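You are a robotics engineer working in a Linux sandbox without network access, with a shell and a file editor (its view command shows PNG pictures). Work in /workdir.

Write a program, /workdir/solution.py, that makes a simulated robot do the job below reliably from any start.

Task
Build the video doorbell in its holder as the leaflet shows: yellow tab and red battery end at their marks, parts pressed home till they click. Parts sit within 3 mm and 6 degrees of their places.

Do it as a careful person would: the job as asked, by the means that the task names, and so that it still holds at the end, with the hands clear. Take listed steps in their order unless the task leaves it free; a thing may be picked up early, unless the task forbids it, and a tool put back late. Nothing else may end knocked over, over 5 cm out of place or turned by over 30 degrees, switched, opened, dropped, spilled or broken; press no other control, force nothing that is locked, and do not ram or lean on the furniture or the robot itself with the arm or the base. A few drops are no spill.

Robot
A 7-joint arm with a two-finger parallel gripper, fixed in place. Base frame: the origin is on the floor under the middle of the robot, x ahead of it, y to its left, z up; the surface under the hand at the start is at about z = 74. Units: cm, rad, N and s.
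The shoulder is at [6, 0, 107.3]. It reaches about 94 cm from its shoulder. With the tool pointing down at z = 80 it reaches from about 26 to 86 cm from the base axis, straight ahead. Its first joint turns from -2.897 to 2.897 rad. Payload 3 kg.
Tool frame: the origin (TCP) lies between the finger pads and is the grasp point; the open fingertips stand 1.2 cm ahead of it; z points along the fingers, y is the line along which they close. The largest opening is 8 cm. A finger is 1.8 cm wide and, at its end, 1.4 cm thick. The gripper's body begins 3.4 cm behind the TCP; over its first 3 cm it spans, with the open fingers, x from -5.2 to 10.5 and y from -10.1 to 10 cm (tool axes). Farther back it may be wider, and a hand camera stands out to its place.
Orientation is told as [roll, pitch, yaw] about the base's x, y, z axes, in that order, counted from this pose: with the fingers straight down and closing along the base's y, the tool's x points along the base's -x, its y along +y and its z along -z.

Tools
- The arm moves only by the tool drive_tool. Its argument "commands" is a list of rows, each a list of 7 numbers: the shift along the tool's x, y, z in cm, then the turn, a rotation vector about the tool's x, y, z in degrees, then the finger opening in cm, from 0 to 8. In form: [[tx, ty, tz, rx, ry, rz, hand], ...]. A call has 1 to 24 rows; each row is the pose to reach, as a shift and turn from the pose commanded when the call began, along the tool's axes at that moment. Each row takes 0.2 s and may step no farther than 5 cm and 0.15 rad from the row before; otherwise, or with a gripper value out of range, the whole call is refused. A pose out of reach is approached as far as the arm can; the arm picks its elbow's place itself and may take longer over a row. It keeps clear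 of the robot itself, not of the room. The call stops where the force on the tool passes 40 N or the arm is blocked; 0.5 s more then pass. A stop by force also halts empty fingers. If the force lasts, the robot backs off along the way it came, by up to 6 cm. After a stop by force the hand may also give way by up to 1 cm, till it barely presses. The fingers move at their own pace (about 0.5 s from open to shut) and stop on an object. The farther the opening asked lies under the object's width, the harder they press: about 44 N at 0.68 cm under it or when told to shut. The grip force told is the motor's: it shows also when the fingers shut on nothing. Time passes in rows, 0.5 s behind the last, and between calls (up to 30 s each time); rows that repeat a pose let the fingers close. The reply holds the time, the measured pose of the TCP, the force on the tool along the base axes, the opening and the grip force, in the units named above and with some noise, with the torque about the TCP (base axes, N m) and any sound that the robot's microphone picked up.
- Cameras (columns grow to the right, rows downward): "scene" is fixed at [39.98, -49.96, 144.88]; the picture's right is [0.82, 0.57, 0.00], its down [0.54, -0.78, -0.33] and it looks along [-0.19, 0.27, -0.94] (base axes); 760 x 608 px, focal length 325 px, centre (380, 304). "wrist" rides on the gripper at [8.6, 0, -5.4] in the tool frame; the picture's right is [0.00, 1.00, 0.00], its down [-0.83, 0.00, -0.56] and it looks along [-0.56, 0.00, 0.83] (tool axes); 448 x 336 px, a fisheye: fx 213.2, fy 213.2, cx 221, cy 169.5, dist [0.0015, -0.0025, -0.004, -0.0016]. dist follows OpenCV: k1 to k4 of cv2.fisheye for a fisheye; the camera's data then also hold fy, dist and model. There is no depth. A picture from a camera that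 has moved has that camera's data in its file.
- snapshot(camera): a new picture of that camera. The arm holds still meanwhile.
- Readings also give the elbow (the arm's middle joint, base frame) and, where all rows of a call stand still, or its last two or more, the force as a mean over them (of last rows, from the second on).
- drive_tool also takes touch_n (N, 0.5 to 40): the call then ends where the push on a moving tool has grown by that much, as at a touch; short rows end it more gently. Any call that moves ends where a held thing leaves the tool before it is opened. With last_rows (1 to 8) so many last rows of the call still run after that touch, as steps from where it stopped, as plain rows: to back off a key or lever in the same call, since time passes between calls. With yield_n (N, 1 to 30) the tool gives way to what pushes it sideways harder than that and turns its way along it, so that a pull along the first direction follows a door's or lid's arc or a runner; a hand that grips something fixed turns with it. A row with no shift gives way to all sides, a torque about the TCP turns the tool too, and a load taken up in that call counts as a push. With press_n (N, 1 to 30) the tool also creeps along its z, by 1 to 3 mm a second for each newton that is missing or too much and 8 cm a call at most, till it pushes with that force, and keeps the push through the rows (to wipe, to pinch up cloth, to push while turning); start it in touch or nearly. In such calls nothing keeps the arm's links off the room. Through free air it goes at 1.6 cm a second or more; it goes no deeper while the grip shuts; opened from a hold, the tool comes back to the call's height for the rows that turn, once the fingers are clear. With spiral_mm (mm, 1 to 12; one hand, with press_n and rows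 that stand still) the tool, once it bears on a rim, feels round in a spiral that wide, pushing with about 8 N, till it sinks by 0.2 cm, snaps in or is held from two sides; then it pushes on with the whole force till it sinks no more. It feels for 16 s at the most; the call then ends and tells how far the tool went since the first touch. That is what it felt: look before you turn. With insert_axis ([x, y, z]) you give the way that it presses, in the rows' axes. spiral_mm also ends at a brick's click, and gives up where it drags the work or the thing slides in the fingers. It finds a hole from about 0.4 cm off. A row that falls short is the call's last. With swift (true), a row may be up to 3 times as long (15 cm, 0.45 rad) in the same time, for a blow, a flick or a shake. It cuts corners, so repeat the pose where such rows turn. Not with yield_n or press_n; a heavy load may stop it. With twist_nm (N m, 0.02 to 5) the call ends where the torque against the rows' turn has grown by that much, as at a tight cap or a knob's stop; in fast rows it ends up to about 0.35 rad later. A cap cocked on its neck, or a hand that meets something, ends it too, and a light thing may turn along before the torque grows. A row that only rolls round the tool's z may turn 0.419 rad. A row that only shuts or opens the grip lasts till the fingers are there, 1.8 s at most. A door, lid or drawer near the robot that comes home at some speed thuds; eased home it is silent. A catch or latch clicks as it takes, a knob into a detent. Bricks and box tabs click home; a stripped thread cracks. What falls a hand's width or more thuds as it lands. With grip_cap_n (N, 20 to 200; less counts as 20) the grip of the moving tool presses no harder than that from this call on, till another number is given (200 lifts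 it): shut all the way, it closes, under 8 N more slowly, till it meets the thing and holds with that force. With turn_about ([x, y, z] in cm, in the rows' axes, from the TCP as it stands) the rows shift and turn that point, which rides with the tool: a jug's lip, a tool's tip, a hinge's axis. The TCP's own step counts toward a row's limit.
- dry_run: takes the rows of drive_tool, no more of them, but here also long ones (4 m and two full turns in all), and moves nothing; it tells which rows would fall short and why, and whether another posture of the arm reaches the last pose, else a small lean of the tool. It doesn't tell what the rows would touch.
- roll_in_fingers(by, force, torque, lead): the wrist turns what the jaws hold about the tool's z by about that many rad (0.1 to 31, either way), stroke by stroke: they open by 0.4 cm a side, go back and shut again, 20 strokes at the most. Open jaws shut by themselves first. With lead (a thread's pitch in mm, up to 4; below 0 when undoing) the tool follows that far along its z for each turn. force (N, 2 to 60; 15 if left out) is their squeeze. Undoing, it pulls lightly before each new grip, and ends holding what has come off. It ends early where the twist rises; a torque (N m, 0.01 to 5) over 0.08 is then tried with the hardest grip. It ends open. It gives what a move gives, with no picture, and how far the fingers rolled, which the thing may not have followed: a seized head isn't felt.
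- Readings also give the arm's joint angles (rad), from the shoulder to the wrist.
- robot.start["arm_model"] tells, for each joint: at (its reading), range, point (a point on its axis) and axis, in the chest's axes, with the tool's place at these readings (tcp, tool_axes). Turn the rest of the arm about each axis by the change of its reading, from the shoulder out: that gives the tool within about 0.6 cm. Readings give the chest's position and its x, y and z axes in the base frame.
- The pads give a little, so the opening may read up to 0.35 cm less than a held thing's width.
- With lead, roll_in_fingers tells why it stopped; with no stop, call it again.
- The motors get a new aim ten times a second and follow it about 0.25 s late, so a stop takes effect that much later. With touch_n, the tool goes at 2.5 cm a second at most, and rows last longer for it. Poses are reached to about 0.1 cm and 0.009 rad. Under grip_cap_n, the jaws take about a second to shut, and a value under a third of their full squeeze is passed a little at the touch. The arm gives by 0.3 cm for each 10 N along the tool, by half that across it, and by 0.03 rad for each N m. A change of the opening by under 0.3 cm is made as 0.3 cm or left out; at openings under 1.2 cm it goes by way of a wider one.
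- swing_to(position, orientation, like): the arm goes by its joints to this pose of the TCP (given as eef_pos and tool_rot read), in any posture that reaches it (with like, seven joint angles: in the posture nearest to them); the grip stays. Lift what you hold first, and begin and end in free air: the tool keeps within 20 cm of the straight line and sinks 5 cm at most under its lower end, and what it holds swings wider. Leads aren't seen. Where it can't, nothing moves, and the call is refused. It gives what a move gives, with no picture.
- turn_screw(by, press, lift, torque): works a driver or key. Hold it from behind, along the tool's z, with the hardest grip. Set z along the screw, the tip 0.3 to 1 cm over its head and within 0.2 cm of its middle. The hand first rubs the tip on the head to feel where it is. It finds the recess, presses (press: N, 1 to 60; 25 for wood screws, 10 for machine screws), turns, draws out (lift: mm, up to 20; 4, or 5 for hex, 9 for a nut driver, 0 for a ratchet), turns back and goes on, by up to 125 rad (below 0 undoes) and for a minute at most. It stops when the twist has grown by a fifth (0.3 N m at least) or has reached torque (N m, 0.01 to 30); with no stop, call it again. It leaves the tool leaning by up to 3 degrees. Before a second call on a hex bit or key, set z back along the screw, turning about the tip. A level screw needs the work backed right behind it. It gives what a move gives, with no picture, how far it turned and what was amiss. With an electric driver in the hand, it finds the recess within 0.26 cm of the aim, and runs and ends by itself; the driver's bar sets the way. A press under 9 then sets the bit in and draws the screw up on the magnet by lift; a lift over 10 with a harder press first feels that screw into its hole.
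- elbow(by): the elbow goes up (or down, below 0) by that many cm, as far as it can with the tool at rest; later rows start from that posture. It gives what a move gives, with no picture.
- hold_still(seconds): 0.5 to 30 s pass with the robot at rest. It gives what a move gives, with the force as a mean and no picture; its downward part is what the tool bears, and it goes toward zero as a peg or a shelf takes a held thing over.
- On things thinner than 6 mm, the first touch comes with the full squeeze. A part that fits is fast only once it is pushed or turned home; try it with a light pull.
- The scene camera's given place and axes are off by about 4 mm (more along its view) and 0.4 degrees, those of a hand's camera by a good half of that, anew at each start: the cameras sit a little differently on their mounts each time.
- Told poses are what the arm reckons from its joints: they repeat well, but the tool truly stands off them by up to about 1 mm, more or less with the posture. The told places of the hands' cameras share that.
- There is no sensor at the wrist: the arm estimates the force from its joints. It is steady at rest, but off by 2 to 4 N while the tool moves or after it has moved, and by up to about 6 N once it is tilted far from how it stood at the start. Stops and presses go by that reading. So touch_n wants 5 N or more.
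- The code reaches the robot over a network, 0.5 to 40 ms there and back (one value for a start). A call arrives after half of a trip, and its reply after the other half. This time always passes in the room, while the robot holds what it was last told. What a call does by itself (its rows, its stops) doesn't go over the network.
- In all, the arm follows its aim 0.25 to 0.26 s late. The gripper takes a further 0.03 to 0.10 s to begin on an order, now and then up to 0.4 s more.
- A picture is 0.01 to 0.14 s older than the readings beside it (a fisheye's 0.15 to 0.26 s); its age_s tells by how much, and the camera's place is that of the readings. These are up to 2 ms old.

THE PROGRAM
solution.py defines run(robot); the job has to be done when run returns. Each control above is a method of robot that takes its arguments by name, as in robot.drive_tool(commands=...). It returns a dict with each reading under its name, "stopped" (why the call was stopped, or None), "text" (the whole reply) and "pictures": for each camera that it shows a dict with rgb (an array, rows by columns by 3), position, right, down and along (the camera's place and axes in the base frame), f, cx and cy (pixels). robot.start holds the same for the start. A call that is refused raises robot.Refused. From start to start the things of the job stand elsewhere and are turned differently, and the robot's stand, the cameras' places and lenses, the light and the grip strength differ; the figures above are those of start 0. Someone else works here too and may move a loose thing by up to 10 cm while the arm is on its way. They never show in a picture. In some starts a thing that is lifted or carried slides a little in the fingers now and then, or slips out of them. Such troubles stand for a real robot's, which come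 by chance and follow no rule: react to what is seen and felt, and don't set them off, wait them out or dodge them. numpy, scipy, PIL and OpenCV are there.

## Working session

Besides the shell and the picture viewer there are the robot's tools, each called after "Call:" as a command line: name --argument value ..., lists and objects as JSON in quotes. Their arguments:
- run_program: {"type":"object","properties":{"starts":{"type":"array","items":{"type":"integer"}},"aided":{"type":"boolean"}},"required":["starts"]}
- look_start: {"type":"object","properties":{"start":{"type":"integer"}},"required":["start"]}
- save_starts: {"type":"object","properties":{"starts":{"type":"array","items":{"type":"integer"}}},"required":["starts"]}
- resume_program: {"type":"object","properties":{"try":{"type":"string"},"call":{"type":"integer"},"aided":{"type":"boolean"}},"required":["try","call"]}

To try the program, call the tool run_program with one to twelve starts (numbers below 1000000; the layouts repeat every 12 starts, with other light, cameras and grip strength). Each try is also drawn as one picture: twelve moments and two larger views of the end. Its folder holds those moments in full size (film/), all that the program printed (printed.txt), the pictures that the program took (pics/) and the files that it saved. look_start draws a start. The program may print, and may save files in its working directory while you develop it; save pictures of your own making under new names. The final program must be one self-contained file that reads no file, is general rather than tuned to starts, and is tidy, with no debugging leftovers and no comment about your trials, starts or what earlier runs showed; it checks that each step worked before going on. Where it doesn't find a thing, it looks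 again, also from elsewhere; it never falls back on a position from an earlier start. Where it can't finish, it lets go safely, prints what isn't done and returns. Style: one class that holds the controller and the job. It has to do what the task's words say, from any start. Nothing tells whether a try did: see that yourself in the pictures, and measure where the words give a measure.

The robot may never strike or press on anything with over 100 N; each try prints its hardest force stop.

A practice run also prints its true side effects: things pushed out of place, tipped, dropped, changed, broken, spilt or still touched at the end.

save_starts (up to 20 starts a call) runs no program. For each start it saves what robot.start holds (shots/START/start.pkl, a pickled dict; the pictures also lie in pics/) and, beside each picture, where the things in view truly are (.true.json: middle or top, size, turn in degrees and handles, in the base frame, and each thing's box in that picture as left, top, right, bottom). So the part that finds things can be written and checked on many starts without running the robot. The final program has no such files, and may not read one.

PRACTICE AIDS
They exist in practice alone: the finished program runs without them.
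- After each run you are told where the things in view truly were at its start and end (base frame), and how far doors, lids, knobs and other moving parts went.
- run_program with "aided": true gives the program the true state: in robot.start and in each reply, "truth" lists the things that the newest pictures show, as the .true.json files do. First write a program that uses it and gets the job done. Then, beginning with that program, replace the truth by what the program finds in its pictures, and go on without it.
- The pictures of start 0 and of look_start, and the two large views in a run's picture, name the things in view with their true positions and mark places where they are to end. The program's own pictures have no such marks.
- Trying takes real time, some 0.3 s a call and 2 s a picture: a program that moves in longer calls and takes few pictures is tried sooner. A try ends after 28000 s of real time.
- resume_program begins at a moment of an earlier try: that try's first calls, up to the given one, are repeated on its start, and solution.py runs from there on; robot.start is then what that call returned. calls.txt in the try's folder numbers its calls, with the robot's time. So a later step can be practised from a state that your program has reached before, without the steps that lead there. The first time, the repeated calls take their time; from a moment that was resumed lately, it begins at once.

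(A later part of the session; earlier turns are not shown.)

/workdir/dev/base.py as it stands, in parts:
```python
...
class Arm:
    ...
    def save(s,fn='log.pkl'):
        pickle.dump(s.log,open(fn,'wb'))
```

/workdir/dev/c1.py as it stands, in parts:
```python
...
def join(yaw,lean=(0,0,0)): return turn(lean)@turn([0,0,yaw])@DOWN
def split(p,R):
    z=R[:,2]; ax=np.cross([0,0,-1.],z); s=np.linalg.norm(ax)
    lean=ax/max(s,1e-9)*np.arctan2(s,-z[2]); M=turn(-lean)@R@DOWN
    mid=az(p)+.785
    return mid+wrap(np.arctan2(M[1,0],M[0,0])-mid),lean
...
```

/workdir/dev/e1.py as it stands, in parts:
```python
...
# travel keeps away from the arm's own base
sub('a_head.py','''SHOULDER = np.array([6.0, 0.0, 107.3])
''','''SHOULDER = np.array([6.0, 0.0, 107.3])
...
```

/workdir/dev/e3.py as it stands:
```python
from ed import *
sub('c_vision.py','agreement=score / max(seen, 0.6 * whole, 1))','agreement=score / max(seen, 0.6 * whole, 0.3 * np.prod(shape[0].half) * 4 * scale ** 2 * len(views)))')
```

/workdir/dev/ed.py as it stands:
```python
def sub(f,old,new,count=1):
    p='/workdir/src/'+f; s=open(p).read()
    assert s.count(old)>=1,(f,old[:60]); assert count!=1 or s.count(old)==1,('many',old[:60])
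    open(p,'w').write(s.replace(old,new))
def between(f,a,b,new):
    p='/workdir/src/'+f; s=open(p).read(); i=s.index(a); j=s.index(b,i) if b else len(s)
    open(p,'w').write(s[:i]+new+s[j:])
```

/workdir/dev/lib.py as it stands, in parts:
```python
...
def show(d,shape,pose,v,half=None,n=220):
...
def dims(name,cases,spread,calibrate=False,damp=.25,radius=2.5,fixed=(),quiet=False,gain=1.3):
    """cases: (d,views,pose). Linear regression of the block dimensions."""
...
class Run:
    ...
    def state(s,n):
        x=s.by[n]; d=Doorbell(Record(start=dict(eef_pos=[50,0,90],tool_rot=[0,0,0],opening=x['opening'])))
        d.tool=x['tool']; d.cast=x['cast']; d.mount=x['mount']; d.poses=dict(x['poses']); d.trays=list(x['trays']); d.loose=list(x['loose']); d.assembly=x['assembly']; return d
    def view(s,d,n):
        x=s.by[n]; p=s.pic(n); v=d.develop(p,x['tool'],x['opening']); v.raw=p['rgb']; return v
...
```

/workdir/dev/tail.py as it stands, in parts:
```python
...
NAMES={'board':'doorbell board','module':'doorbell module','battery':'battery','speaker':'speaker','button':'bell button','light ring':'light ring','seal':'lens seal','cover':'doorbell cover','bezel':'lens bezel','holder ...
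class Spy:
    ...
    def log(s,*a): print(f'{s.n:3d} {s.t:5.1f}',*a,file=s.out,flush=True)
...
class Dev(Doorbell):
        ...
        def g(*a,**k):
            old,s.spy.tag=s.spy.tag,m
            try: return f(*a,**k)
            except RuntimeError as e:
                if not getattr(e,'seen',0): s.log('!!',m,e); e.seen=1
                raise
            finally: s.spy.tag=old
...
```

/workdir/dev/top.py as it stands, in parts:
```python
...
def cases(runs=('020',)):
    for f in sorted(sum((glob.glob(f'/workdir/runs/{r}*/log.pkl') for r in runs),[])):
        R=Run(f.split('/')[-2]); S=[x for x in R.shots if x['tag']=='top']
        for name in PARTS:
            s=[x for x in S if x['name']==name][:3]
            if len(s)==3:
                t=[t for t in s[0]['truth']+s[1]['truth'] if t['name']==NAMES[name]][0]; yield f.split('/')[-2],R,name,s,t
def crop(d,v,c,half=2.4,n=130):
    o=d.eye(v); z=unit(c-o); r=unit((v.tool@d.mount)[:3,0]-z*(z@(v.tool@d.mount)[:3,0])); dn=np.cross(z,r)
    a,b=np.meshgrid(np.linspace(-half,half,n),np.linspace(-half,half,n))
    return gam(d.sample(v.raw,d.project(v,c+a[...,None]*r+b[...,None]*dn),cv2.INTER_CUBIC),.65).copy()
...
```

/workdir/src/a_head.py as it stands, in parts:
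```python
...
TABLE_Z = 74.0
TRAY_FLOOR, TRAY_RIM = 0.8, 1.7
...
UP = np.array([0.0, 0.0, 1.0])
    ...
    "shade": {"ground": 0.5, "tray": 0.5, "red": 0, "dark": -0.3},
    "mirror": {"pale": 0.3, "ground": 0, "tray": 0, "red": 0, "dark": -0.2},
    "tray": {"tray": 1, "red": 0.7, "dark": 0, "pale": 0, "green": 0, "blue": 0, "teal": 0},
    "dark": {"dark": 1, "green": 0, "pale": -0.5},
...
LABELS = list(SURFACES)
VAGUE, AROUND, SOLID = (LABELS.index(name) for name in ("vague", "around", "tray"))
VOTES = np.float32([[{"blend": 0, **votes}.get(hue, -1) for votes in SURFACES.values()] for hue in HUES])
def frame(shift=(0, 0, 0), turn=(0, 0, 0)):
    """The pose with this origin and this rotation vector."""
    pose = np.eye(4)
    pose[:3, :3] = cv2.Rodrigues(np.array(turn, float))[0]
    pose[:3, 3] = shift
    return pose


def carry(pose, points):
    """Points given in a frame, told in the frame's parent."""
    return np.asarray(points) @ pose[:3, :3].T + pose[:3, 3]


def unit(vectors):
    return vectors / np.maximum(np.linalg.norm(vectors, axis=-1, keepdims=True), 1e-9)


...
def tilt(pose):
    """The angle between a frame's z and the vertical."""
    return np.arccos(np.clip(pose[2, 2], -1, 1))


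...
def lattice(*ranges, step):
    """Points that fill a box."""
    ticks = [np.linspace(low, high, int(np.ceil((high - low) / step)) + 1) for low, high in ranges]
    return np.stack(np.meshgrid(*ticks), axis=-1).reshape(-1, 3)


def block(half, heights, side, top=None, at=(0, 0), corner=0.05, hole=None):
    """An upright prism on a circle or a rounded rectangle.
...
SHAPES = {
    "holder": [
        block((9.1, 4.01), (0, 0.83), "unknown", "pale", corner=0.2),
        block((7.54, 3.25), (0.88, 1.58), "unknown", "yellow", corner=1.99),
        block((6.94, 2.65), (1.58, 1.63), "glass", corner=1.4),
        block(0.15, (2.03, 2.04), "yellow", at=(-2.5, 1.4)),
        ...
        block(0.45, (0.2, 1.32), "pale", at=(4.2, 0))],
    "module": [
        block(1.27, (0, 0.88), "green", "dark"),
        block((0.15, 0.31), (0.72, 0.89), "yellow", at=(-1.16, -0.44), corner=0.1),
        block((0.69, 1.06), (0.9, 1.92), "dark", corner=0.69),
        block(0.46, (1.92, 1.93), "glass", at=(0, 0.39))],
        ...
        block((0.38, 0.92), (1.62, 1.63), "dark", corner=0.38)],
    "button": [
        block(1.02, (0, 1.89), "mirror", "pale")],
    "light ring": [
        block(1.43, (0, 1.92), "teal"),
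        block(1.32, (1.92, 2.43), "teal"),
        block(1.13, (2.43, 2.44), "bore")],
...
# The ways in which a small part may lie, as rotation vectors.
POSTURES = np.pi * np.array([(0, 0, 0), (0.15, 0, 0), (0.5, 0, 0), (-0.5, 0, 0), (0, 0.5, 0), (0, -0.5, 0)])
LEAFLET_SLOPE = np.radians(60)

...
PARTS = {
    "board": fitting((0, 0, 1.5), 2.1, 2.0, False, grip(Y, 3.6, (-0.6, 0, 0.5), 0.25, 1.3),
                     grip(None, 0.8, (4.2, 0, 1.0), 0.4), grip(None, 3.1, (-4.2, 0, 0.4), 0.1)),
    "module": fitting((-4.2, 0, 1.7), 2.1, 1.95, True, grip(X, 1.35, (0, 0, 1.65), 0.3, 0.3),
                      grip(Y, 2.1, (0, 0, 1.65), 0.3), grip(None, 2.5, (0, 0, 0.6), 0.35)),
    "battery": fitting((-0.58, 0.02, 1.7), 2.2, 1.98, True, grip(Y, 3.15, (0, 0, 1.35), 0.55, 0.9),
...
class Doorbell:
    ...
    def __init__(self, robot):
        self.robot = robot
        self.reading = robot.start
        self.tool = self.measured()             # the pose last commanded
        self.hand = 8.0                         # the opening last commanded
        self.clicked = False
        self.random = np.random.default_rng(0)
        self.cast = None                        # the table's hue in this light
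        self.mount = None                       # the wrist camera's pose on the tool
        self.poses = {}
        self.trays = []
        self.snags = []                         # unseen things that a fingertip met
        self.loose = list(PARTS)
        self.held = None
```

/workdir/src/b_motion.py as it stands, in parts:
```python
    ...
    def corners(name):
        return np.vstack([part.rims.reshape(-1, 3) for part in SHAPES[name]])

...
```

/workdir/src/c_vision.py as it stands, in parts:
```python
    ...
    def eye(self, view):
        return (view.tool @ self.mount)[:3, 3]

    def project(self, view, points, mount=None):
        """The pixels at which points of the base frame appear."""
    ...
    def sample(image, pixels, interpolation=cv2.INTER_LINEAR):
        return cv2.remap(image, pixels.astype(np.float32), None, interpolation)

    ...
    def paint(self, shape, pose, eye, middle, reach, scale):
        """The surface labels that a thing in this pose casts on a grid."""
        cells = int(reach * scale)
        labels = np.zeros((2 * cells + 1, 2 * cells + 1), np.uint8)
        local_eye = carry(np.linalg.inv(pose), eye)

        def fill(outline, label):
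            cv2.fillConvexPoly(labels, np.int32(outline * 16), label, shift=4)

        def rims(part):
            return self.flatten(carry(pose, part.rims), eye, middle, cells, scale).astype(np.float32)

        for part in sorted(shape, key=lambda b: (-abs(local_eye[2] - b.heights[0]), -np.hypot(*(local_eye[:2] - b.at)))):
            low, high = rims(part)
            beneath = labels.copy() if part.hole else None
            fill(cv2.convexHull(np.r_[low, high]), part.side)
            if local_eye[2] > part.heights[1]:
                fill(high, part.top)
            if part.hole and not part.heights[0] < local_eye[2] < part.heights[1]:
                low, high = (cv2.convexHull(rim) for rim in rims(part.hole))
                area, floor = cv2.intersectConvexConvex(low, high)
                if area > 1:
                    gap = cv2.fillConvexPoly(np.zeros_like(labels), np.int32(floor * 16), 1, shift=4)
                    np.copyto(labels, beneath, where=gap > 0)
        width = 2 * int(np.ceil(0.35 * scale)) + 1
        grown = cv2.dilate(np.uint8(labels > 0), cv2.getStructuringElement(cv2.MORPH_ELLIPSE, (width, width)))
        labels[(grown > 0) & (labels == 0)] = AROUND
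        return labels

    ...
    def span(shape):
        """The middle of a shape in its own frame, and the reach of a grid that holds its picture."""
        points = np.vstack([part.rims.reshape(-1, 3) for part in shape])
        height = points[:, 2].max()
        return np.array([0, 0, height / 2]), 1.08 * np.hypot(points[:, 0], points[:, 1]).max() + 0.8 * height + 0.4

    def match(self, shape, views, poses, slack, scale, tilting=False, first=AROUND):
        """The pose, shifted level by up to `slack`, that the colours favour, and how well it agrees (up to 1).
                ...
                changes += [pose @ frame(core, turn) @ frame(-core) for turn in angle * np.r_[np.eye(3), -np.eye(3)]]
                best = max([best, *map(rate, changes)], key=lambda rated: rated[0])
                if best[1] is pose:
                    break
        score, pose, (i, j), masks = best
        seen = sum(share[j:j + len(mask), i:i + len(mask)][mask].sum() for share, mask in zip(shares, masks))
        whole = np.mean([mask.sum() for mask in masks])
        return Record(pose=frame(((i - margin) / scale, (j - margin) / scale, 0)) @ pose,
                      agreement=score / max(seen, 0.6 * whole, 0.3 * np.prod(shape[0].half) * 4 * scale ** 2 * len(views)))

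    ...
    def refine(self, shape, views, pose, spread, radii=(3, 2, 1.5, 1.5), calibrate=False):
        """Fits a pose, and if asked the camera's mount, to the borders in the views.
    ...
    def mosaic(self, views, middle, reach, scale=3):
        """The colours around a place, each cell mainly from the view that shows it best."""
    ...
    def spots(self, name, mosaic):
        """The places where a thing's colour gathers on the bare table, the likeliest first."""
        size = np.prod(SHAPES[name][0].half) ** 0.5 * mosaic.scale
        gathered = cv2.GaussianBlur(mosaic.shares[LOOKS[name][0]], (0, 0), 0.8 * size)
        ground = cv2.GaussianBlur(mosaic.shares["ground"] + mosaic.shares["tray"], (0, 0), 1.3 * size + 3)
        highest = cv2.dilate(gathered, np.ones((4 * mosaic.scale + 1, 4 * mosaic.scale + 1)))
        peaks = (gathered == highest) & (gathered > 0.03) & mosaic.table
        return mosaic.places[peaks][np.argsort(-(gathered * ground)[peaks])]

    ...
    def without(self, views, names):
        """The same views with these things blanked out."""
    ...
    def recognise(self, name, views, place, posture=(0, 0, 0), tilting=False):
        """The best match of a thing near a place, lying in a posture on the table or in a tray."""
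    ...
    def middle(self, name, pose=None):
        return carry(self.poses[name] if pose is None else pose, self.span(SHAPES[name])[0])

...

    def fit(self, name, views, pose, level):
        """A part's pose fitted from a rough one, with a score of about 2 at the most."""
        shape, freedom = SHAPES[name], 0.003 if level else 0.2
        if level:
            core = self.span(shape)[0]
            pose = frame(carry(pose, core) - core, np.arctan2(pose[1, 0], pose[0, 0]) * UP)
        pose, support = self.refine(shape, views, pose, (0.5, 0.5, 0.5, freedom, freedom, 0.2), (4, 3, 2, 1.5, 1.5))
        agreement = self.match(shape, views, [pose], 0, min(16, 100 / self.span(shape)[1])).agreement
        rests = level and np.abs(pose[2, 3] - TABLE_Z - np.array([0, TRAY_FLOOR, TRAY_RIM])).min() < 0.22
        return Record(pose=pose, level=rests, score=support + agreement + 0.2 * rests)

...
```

View /workdir/v/a.png

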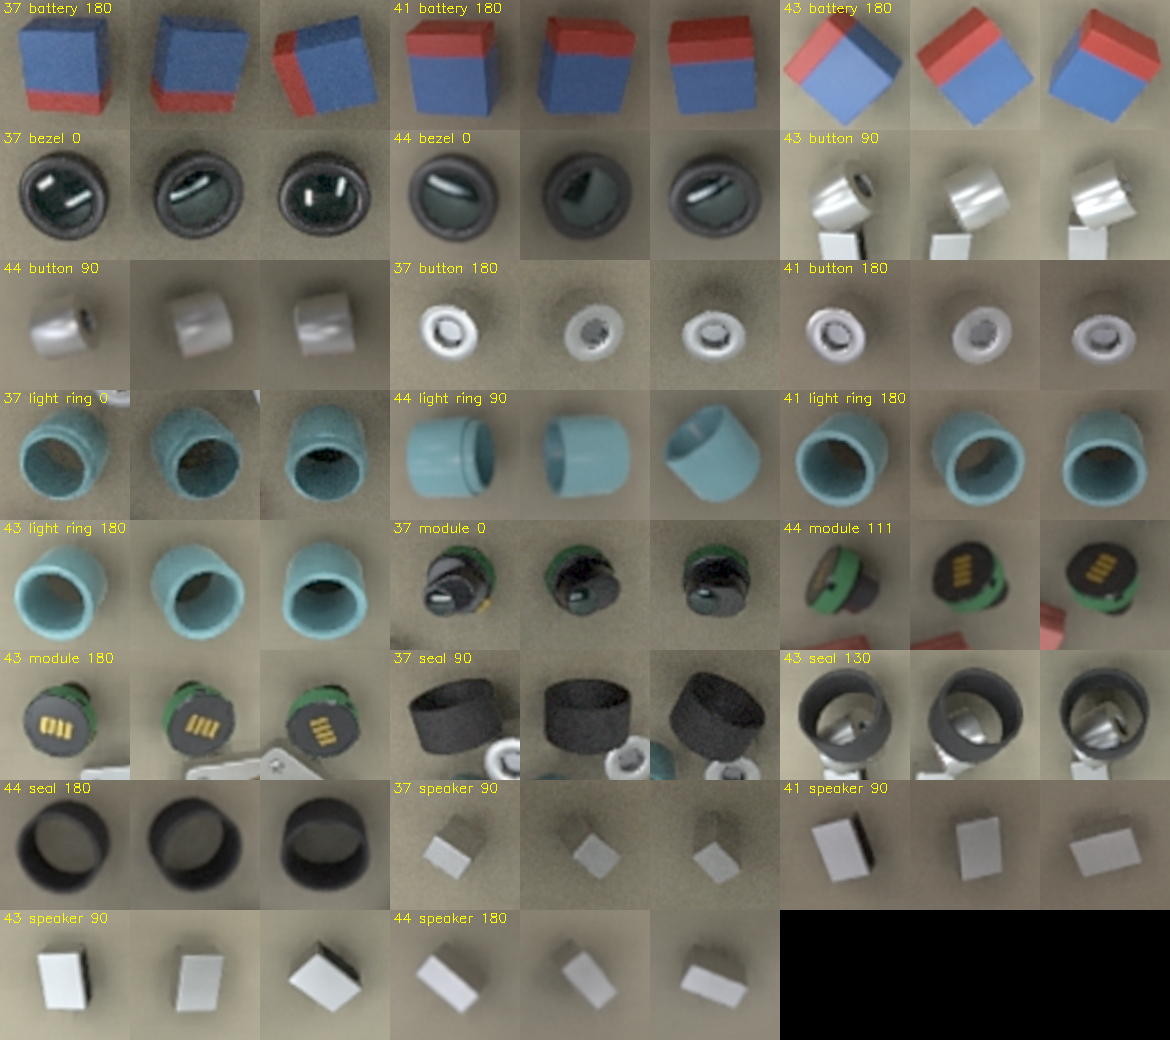

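```bash
cd /workdir/dev; cat > e4.py <<'E'
from ed import *
sub('c_vision.py','''            if local_eye[2] > part.heights[1]:
                fill(high, part.top)
            if part.hole and''','''            if part.side == MIRROR and pose[2, 2] < 0.7:
                skyward = np.tile(part.normals @ pose[2, :3] > 0.5, 2)
                fill(cv2.convexHull(np.r_[low, high][skyward]) if skyward.any() else low, part.top)
            elif local_eye[2] > part.heights[1]:
                fill(high, part.top)
            if part.hole and''')
sub('a_head.py','''VAGUE, AROUND, SOLID = (LABELS.index(name) for name in ("vague", "around", "tray"))''','''VAGUE, AROUND, MIRROR, SOLID = (LABELS.index(name) for name in ("vague", "around", "mirror", "tray"))''')
sub('a_head.py','''    "mirror": {"pale": 0.3, "ground": 0, "tray": 0, "red": 0, "dark": -0.2},
''','''    "mirror": {"pale": 0.3, "ground": 0, "tray": 0, "red": 0, "dark": -0.2},    # pale where it faces up
''')
sub('a_head.py','''    "module": [
''','''    "module": [
        block(0.75, (-0.04, -0.03), "vague"),
        block(1.22, (-0.02, -0.01), "dark"),
''')
sub('a_head.py','''    "light ring": [
''','''    "light ring": [
        block(1.13, (-0.02, -0.01), "bore"),
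''')
sub('a_head.py','''    "button": [
''','''    "button": [
        block(0.58, (-0.02, -0.01), "vague"),
''')
sub('c_vision.py','''max(seen, 0.6 * whole, 0.3 * np.prod(shape[0].half) * 4 * scale ** 2 * len(views)))''','''max(seen, 0.6 * whole, scale ** 2 * len(views) * (first == AROUND) * 1.5, 1))''')
sub('c_vision.py','''size = np.prod(SHAPES[name][0].half) ** 0.5 * mosaic.scale''','''size = max(np.prod(part.half) for part in SHAPES[name]) ** 0.5 * mosaic.scale''')
E
python e4.py; cat > up.py <<'E'
from top import *
def upright(runs=('019',),names=PARTS):
    """first inspect pair + pick view of each part that still lay as at the start"""
    for f in sorted(sum((glob.glob(f'/workdir/runs/{r}*/log.pkl') for r in runs),[])):
        R=Run(f.split('/')[-2])
        for name in names:
            S=[x for x in R.shots if x['name']==name]
            k=[i for i,x in enumerate(S) if x['tag']=='pick']
            if not k or k[0]<2: continue
            s=S[k[0]-2:k[0]+1]; T=[[t for t in x['truth'] if t['name']==NAMES[name]] for x in s]
            if T[0] and T[2] and np.linalg.norm(np.subtract(T[0][0]['centre'],T[2][0]['centre']))<.2: yield f.split('/')[-2],R,name,s,T[0][0]
def prep(R,s,name):
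    d=R.state(s[-1]['n']); V=[R.view(d,x['n']) for x in s]; return d,V
E
cat > u17.py <<'E'
from up import *
def con(d,V,pose,pts):
    out=[]
    for v in V:
        px=d.project(v,carry(pose,pts))[None]; a=d.sample(np.log(v.rgb[...,0]+8),px)[0]
        A=np.c_[pts[:,:2],np.ones(len(pts))]; r=a-A@np.linalg.lstsq(A,a,rcond=None)[0]; out.append(r.std())
    return out
for name,pts in (('battery',lattice((-1,1),(-.9,.3),(1.67,1.67),step=.07)),('button',lattice((-.55,.55),(-.55,.55),(1.89,1.89),step=.06))):
    print(name); ims=[]
    for run,R,n,s,t in [c for c in cases() if c[2]==name and c[4]['tilt']==180]+list(upright(names=[name])):
        d,V=prep(R,s,name); f=d.fit(name,V,d.recognise(name,V,np.array(t['centre'])).pose,True)
        print(' ',run[-2:],t['tilt'],'%.2f'%f.score,np.round(con(d,V,f.pose,pts),3)); ims.append(crop(d,V[2],np.array(t['centre']),n=78))
    Image.fromarray(np.hstack(ims)).save(f'/tmp/{name}.png')
a,b=(np.array(Image.open(f'/tmp/{n}.png')) for n in ('battery','button')); w=max(a.shape[1],b.shape[1])
Image.fromarray(np.vstack([np.pad(x,((0,0),(0,w-x.shape[1]),(0,0))) for x in (a,b)])).save('/workdir/v/a.png')
E
python u17.py
```

```text
battery
  37 180 1.82 [0.024 0.033 0.03 ]
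  41 180 1.91 [0.015 0.017 0.016]
  43 180 1.80 [0.011 0.009 0.009]
  36 0 1.74 [0.166 0.212 0.215]
  37 0 1.81 [0.21  0.22  0.234]
  38 0 1.77 [0.216 0.182 0.186]
  39 0 1.91 [0.192 0.194 0.248]
  40 0 2.03 [0.216 0.201 0.218]
  41 0 1.96 [0.249 0.237 0.236]
  42 0 1.80 [0.246 0.218 0.249]
  43 0 1.82 [0.231 0.2   0.262]
  44 0 1.90 [0.224 0.199 0.22 ]
  45 0 1.98 [0.242 0.231 0.235]
  46 0 1.69 [0.14  0.136 0.212]
  47 0 1.96 [0.24  0.207 0.251]
button
  37 180 1.54 [0.284 0.248 0.294]
  41 180 1.49 [0.26  0.211 0.256]
  36 28 1.29 [0.088 0.009 0.048]
  37 0 1.91 [0.01  0.017 0.01 ]
  39 0 1.98 [0.01  0.009 0.008]
  41 0 1.99 [0.012 0.007 0.006]
  43 0 2.03 [0.009 0.007 0.006]
  45 27 1.15 [0.07  0.011 0.012]
  47 0 1.93 [0.009 0.015 0.011]
```

View /workdir/v/a.png

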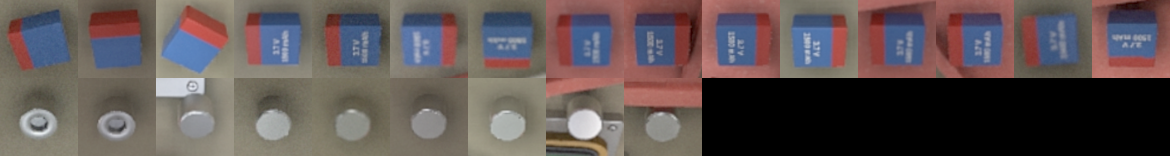

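```bash
cd /workdir/dev; cat > e5.py <<'E'
from ed import *
between('c_vision.py','    def fit(self, name, views, pose, level):',None,'''    def wrong_way_up(self, name, views, pose):
        """Whether the end faces in sight are patterned where they should be plain, or the other way round."""
        wrong = []
        for view, end in product(views, (0, 1) if name in PATTERNED else ()):
            patch = lattice((-0.5, 0.5), (-0.5, 0.5), [SHAPES[name][-1].heights[end]] * 2, step=0.07)
            pixels = self.project(view, carry(pose, patch))[None]
            facing = unit(self.eye(view) - pose[:3, 3]) @ pose[:3, 2] * (2 * end - 1)
            if facing > 0.35 and self.sample(view.usable, pixels).min() > 0.99:
                contrast = np.log(self.sample(view.rgb[..., 0], pixels) + 8).std()
                wrong.append((contrast > 0.1) != (end == PATTERNED[name]))
        return 2 * sum(wrong) > len(wrong)

    def fit(self, name, views, pose, level):
        """A part's pose fitted from a rough one, with a score of about 2 at the most.

        A `level` part keeps a face parallel to the table.
        """
        shape, freedom = SHAPES[name], np.full(3, 0.2)
        if level:
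            axis, core = np.abs(pose[2, :3]).argmax(), self.middle(name, pose)
            turn = np.cross(pose[:3, axis] * np.sign(pose[2, axis]), UP)
            pose = frame(core, unit(turn) * np.arcsin(np.linalg.norm(turn))) @ frame(-core) @ pose
            freedom[np.arange(3) != axis] = 0.003
        pose, support = self.refine(shape, views, pose, (0.5, 0.5, 0.5, *freedom), (4, 3, 2, 1.5, 1.5))
        agreement = self.match(shape, views, [pose], 0, min(16, 100 / self.span(shape)[1])).agreement
        lowest = min(pose[2, 3], carry(pose, self.corners(name))[:, 2].min()) - TABLE_Z
        rests = level and np.abs(lowest - np.array([0, TRAY_FLOOR, TRAY_RIM])).min() < 0.22
        score = support + agreement + 0.2 * rests - 0.5 * self.wrong_way_up(name, views, pose)
        return Record(pose=pose, level=rests, score=score + 0.04 * pose[:3, 2] @ self.upward.get(name, UP))

    def measure(self, name, views, place):
        """The best fit of a part near a place, whether it stands, leans or has toppled."""
        fits = []
        for posture in POSTURES[:POSTURE_COUNTS.get(name)]:
            start = self.recognise(name, views, place, posture).pose
            fits.append(self.fit(name, views, start, level=True))
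            fits.append(self.fit(name, views, self.recognise(name, views, place, posture, True).pose, level=False))
            if np.abs(fits[-1].pose[2, :3]).max() > 0.995:
                fits.append(self.fit(name, views, fits[-1].pose, level=True))
        self.fits = fits
        return max(fits, key=lambda fit: fit.score)
''')
sub('a_head.py','''POSTURES = np.pi * np.array([(0, 0, 0), (0.15, 0, 0), (0.5, 0, 0), (-0.5, 0, 0), (0, 0.5, 0), (0, -0.5, 0)])
''','''POSTURES = np.pi * np.array([(0, 0, 0), (0.15, 0, 0), (0.5, 0, 0), (1, 0, 0), (0.7, 0, 0),
                             (0, 0.5, 0), (-0.5, 0, 0), (0, -0.5, 0)])
POSTURE_COUNTS = {"board": 1, "cover": 1, "seal": 3, "button": 5, "light ring": 5, "bezel": 5, "speaker": 6}
# Of two end faces alike in shape, the one with a pattern: 0 for the underside, 1 for the top.
PATTERNED = {"battery": 1, "button": 0}
''')
sub('a_head.py','''        self.poses = {}
''','''        self.poses = {}
        self.upward = {}                        # where the z of a part should point after it was set down
''')
E
python e5.py; cat > u18.py <<'E'
from up import *
mode=sys.argv[1]; names=sys.argv[2].split(',') if len(sys.argv)>2 else list(PARTS)
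C=sorted([c for c in cases() if c[2] in names],key=lambda c:(c[2],c[4]['tilt'])) if mode=='top' else list(upright(names=names))
from multiprocessing import Pool
def one(i):
    run,R,name,s,t=C[i]; d,V=prep(R,s,name); V=d.without(V,['holder','leaflet']); o=f"{run[-2:]} {name} {t['tilt']}:"
    for k in (2,3):
        t0=time.time(); f=d.measure(name,V[:k],np.array(t['centre'])+[.4,-.3,0]); ti=np.degrees(tilt(f.pose))
        oth=max([g for g in d.fits if g.pose[:3,2]@f.pose[:3,2]<.9],key=lambda g:g.score,default=f)
        bad=abs(ti-t['tilt'])>10 and not(name=='seal' and abs(180-ti-t['tilt'])<10)
        o+=' | %s%.0f L%d %.2f e%.1f (next %.0f %.2f)'%('BAD ' if bad else '',ti,f.level,f.score,np.linalg.norm(d.middle(name,f.pose)-t['centre']),np.degrees(tilt(oth.pose)),oth.score)
    return o+' %.0fs'%(time.time()-t0)
cv2.setNumThreads(1)
with Pool(2) as p:
    for o in p.imap(one,range(len(C))): print(o)
E
export OMP_NUM_THREADS=1 OPENBLAS_NUM_THREADS=1; python u18.py top
```

```text
37 battery 180: | 180 L1 1.76 e0.1 (next 0 1.34) | 180 L1 1.79 e0.1 (next 0 1.36) 10s
41 battery 180: | 180 L1 1.84 e0.1 (next 0 1.42) | 180 L1 1.88 e0.1 (next 0 1.46) 11s
43 battery 180: | 180 L1 1.76 e0.1 (next 0 1.33) | 180 L1 1.77 e0.1 (next 0 1.34) 11s
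37 bezel 0: | 0 L1 1.82 e0.1 (next 46 1.37) | 0 L1 1.79 e0.1 (next 42 1.29) 4s
44 bezel 0: | 0 L1 1.77 e0.1 (next 178 1.28) | 0 L1 1.75 e0.0 (next 180 1.20) 3s
43 button 90: | 90 L1 1.59 e0.2 (next 167 1.01) | 90 L1 1.60 e0.2 (next 88 1.37) 3s
44 button 90: | 90 L1 1.63 e0.1 (next 128 0.90) | 90 L1 1.79 e0.1 (next 180 1.00) 3s
37 button 180: | 180 L1 1.56 e0.2 (next 0 1.13) | 180 L1 1.53 e0.2 (next 99 1.13) 3s
41 button 180: | 180 L1 1.64 e0.1 (next 90 1.39) | 180 L1 1.53 e0.1 (next 90 1.31) 3s
37 light ring 0: | 0 L1 1.47 e0.1 (next 180 1.45) | 0 L1 1.52 e0.1 (next 180 1.47) 5s
44 light ring 90: | 92 L0 1.42 e0.2 (next 59 1.26) | 90 L1 1.56 e0.1 (next 58 1.26) 5s
41 light ring 180: | 180 L1 1.62 e0.0 (next 0 1.26) | 180 L1 1.59 e0.0 (next 0 1.29) 5s
43 light ring 180: | 180 L1 1.54 e0.1 (next 0 1.30) | 180 L1 1.53 e0.1 (next 0 1.31) 5s
37 module 0: | 0 L1 1.66 e0.1 (next 169 0.89) | 0 L1 1.69 e0.1 (next 174 0.91) 14s
44 module 111: | 112 L0 1.19 e0.1 (next 0 0.65) | 112 L0 1.22 e0.1 (next 0 0.65) 13s
43 module 180: | 180 L1 1.47 e0.1 (next 0 1.07) | 180 L1 1.56 e0.1 (next 0 1.12) 11s
37 seal 90: | 90 L1 1.83 e0.1 (next 42 1.30) | 90 L1 1.84 e0.1 (next 39 1.32) 2s
43 seal 130: | BAD 22 L0 1.07 e0.1 (next 129 1.00) | 48 L0 1.43 e0.0 (next 131 1.05) 3s
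44 seal 180: | 0 L1 1.70 e0.0 (next 121 0.59) | 0 L1 1.76 e0.0 (next 56 0.99) 3s
37 speaker 90: | 90 L1 1.80 e0.1 (next 112 1.17) | 90 L1 1.89 e0.1 (next 161 1.34) 5s
41 speaker 90: | 90 L1 1.82 e0.1 (next 180 1.47) | 90 L1 1.90 e0.0 (next 178 1.50) 5s
43 speaker 90: | 90 L1 1.85 e0.1 (next 180 1.74) | 90 L1 1.79 e0.1 (next 180 1.69) 6s
44 speaker 180: | 180 L1 1.76 e0.0 (next 103 1.41) | 180 L1 1.87 e0.1 (next 113 1.44) 5s
```

```bash
cd /workdir/dev; export OMP_NUM_THREADS=1 OPENBLAS_NUM_THREADS=1; python u18.py up "light ring,button,speaker,bezel" | sed 's/ e0.[01]//g'
```

```text
36 light ring 0: | 0 L1 1.53 (next 180 1.32) | 0 L1 1.54 (next 180 1.31) 5s
36 button 28: | 24 L0 1.79 e0.2 (next 180 1.24) | 24 L0 1.77 e0.2 (next 59 1.37) 3s
36 speaker 0: | 0 L1 1.62 (next 180 0.38) | 0 L1 1.64 (next 180 0.40) 5s
36 bezel 0: | 0 L1 1.77 (next 177 1.27) | 0 L1 1.66 (next 52 1.15) 3s
37 light ring 0: | 0 L1 1.53 (next 180 1.49) | 0 L1 1.54 (next 180 1.45) 5s
37 button 0: | 0 L1 1.97 (next 90 1.55) | 0 L1 1.98 (next 90 1.56) 3s
37 speaker 0: | 0 L1 1.58 (next 141 0.54) | 0 L1 1.62 (next 180 0.52) 6s
37 bezel 0: | 0 L1 1.87 (next 36 1.38) | 0 L1 1.86 (next 39 1.36) 3s
38 speaker 0: | 0 L1 1.75 (next 126 0.54) | 0 L1 1.68 (next 154 0.43) 6s
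39 light ring 0: | 0 L1 1.59 (next 180 1.33) | 0 L1 1.60 (next 180 1.33) 5s
39 button 0: | 0 L1 2.03 (next 73 1.51) | 0 L1 2.01 (next 90 1.68) 3s
39 speaker 0: | 0 L1 1.37 (next 76 0.40) | 0 L1 1.35 (next 133 0.51) 6s
39 bezel 0: | 0 L1 1.75 (next 180 1.21) | 0 L1 1.75 (next 36 1.40) 3s
40 light ring 0: | 0 L1 1.41 (next 180 1.36) | 0 L1 1.43 (next 180 1.38) 5s
40 speaker 0: | 0 L1 1.66 (next 150 0.47) | 0 L1 1.67 (next 180 0.54) 6s
40 bezel 0: | 0 L1 1.74 (next 27 1.27) | 0 L1 1.74 (next 42 1.37) 4s
41 light ring 0: | 0 L1 1.54 (next 180 1.48) | 0 L1 1.56 (next 180 1.47) 5s
41 button 0: | 0 L1 2.05 (next 180 1.40) | 0 L1 2.03 (next 90 1.46) 3s
41 speaker 0: | 0 L1 1.79 (next 30 1.34) | 0 L1 1.73 (next 157 0.26) 6s
41 bezel 0: | 0 L1 1.81 (next 36 1.38) | 0 L1 1.83 (next 27 1.43) 3s
43 button 0: | 0 L1 2.06 (next 90 1.69) | 0 L1 2.07 (next 29 1.53) 3s
43 speaker 0: | 0 L1 1.74 (next 139 0.33) | 0 L1 1.74 (next 155 0.30) 5s
43 bezel 0: | 0 L1 1.84 (next 179 1.35) | 0 L1 1.84 (next 39 1.39) 3s
44 light ring 0: | 0 L1 1.50 (next 180 1.44) | 0 L1 1.50 (next 180 1.45) 5s
44 speaker 0: | 0 L1 1.70 (next 153 0.35) | 0 L1 1.73 (next 180 0.40) 6s
44 bezel 0: | 0 L1 1.78 (next 37 1.39) | 0 L1 1.78 (next 39 1.37) 3s
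45 button 27: | 22 L0 1.52 (next 90 1.00) | 22 L0 1.51 (next 90 0.96) 3s
45 speaker 0: | 0 L1 1.56 (next 90 0.34) | 0 L1 1.61 (next 160 0.30) 5s
46 speaker 0: | 0 L1 1.62 (next 90 0.20) | 0 L1 1.62 (next 90 0.20) 5s
47 light ring 0: | 0 L1 1.49 e0.2 (next 180 1.40) | 0 L1 1.42 e0.2 (next 180 1.38) 5s
47 button 0: | 0 L1 2.06 (next 29 1.44) | 0 L1 2.03 (next 180 1.36) 3s
47 speaker 0: | 0 L1 1.78 (next 180 0.47) | 0 L1 1.70 (next 143 0.48) 5s
47 bezel 0: | 0 L1 1.79 (next 178 1.30) | 0 L1 1.79 (next 45 1.33) 4s
```

```bash
cd /workdir/dev; export OMP_NUM_THREADS=1 OPENBLAS_NUM_THREADS=1; cat > u19.py <<'E'
from up import *
name='light ring'; C=[c for c in cases() if c[2]==name and c[4]['tilt'] in(0,180)]+list(upright(names=[name])); K=[]; ims=[]
for run,R,n,s,t in C:
    d,V=prep(R,s,name); V=d.without(V,['holder','leaflet']); F=[d.fit(name,V,d.recognise(name,V,np.array(t['centre']),p).pose,True) for p in (POSTURES[0],POSTURES[3])]
    print(run[-2:],t['tilt'],[('%.2f'%d.refine(SHAPES[name],V,f.pose,np.full(6,1e-3),(1.5,))[1],'%.2f'%d.match(SHAPES[name],V,[f.pose],0,16).agreement,'z%.2f'%(d.middle(name,f.pose)[2]-t['centre'][2])) for f in F])
    K.append((d,V,F[t['tilt']>90].pose))
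    if run[-2:] in ('40','41'): ims+=[show(d,SHAPES[name],f.pose,V[2],2.3,190) for f in F]
Image.fromarray(np.hstack(ims)).save('/workdir/v/a.png')
for _ in range(2): dims(name,K,(1,1,.03,.003,.003,.003))
E
python u19.py
```

```text
37 0 [('0.67', '0.59', 'z0.05'), ('0.72', '0.57', 'z0.05')]
41 180 [('0.58', '0.45', 'z-0.01'), ('0.86', '0.58', 'z0.01')]
43 180 [('0.56', '0.48', 'z0.05'), ('0.77', '0.59', 'z0.02')]
36 0 [('0.83', '0.48', 'z0.03'), ('0.71', '0.46', 'z0.02')]
37 0 [('0.69', '0.60', 'z0.01'), ('0.72', '0.57', 'z0.03')]
39 0 [('0.86', '0.48', 'z-0.05'), ('0.70', '0.46', 'z-0.02')]
40 0 [('0.58', '0.59', 'z-0.03'), ('0.63', '0.58', 'z0.03')]
41 0 [('0.72', '0.60', 'z-0.05'), ('0.74', '0.58', 'z-0.06')]
44 0 [('0.67', '0.59', 'z0.04'), ('0.74', '0.56', 'z0.06')]
47 0 [('0.69', '0.49', 'z0.08'), ('0.70', '0.51', 'z0.06')]
light ring median miss 0.53
   0 bore 286 hx=1.13+0.02 z0=-0.02+0.05 z1=-0.01+0.05
   1 teal 1177 hx=1.43+0.03 z0=0.00+0.05 z1=1.92-0.04
   2 teal 579 hx=1.32+0.04 z1=2.43-0.22
   3 bore 769 hx=1.13-0.01 z1=2.44+0.01
light ring median miss 0.39
   0 bore 285 hx=1.16-0.00 z0=0.04+0.01 z1=0.05+0.01
   1 teal 1253 hx=1.46+0.00 z0=0.06+0.02 z1=1.87+0.01
   2 teal 568 hx=1.37+0.03 z1=2.33-0.20
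   3 bore 769 hx=1.12+0.00 z1=2.46+0.00
```

View /workdir/v/a.png

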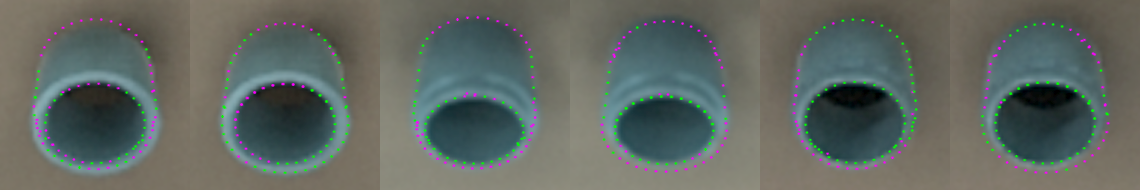

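```bash
cd /workdir/dev; export OMP_NUM_THREADS=1 OPENBLAS_NUM_THREADS=1; cat > u20.py <<'E'
from up import *
name='light ring'; C=[c for c in cases() if c[2]==name and c[4]['tilt'] in(0,180)]+list(upright(names=[name])); K=[]
for run,R,n,s,t in C:
    d,V=prep(R,s,name); V=d.without(V,['holder','leaflet']); K.append((d,V,[d.fit(name,V,d.recognise(name,V,np.array(t['centre']),p).pose,True).pose for p in (POSTURES[0],POSTURES[3])],int(t['tilt']>90)))
def ev(x):
    rb,rt,zs,ri,ru,h=x; S=[block(ru,(-.02,-.01),'bore'),block(rb,(0,zs),'teal'),block(rt,(zs,h),'teal'),block(ri,(h,h+.01),'bore')]
    r=np.array([[d.refine(S,V,P[k],(.5,.5,.5,.003,.003,.2),(2,1.5,1.5))[1] for k in (f,1-f)] for d,V,P,f in K]); return r
x=np.array([1.45,1.28,1.92,1.12,1.15,2.43]); best=ev(x)[:,0].mean()
for st in (.04,.02):
  for _ in range(2):
    for i in range(6):
        for sg in (1,-1):
            y=x.copy(); y[i]+=sg*st*(3 if i==2 else 1); m=ev(y)[:,0].mean()
            if m>best: x,best=y,m; break
  print(x.round(2),round(best,3))
print(ev(x).round(2).T)
E
python u20.py
```

```text
[1.45 1.24 2.04 1.12 1.15 2.43] 0.842
[1.45 1.24 2.04 1.12 1.17 2.43] 0.845
[[0.78 0.97 0.87 0.95 0.82 0.95 0.73 0.8  0.76 0.8 ]
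 [0.7  0.57 0.63 0.55 0.72 0.53 0.5  0.77 0.61 0.64]]
```

```bash
cd /workdir/dev; export OMP_NUM_THREADS=1 OPENBLAS_NUM_THREADS=1; python - <<'E'
from ed import *
sub('a_head.py','''        block(1.13, (-0.02, -0.01), "bore"),
        block(1.43, (0, 1.92), "teal"),
        block(1.32, (1.92, 2.43), "teal"),
        block(1.13, (2.43, 2.44), "bore")],''','''        block(1.16, (-0.02, -0.01), "bore"),
        block(1.45, (0, 2.02), "teal"),
        block(1.24, (2.02, 2.43), "teal"),
        block(1.12, (2.43, 2.44), "bore")],''')
sub('c_vision.py','score + 0.04 * pose','score + 0.08 * pose')
E
cat > u21.py <<'E'
from up import *
def lev(d,V,n,place):
    m=d.recognise(n,V,place); p,s=d.refine(SHAPES[n],V,m.pose,(1,1,.3,.003,.003,.1),(4,2,1.5)); return m.agreement+s
small=[n for n in PARTS if n not in('board','cover')]
for run,R,name,s,t in sorted(cases(),key=lambda c:(c[2],c[4]['tilt'])):
    if t['tilt']==0: continue
    d,V=prep(R,s,name); V=d.without(V[:2],['holder','leaflet']); sc={n:lev(d,V,n,np.array(t['centre'])) for n in small}
    print(name,t['tilt'],' '.join(f'{n}:{v:.2f}' for n,v in sc.items() if v>.7))
print('upright, own best / other best, and toppled readings of other names')
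O={}
for run,R,name,s,t in upright(names=small):
    if int(run[-2:])%3: continue
    d,V=prep(R,s,name); V=d.without(V[:2],['holder','leaflet']); c=np.array(t['centre'])
    O.setdefault(name,[]).append('%.1f'%lev(d,V,name,c)+''.join('/%s %.1f'%(n[:3],d.measure(n,V,c).score) for n in {'button':['speaker'],'speaker':['button'],'seal':['bezel'],'bezel':['seal'],'module':['bezel']}.get(name,[])))
for n in O: print(n,O[n])
E
python u21.py
```

```text
battery 180 battery:1.56
battery 180 battery:1.64
battery 180 battery:1.53
button 90 button:1.00
button 90 button:0.98
button 180 button:1.50
button 180 button:1.51
light ring 90 light ring:0.87 bezel:0.86
light ring 180 light ring:0.88 bezel:0.73
light ring 180 light ring:1.04 bezel:0.85
module 111 
module 180 module:0.85
seal 90 module:0.94 bezel:0.96
seal 130 seal:0.79
seal 180 seal:1.42
speaker 90 
speaker 90 button:0.74
speaker 90 button:0.84
speaker 180 
upright, own best / other best, and toppled readings of other names
module ['1.2/bez 0.9', '1.3/bez 0.9', '1.4/bez 1.0', '1.3/bez 0.9']
battery ['1.5', '1.6', '1.8', '1.8']
speaker ['1.3/but 0.4', '1.0/but 0.5', '1.3/but 0.5']
button ['1.2/spe 1.5', '1.8/spe 1.5', '1.2/spe 1.1']
light ring ['1.4', '1.4']
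bezel ['1.5/sea 0.9', '1.5/sea 0.9']
seal ['1.4/bez 0.9']
```

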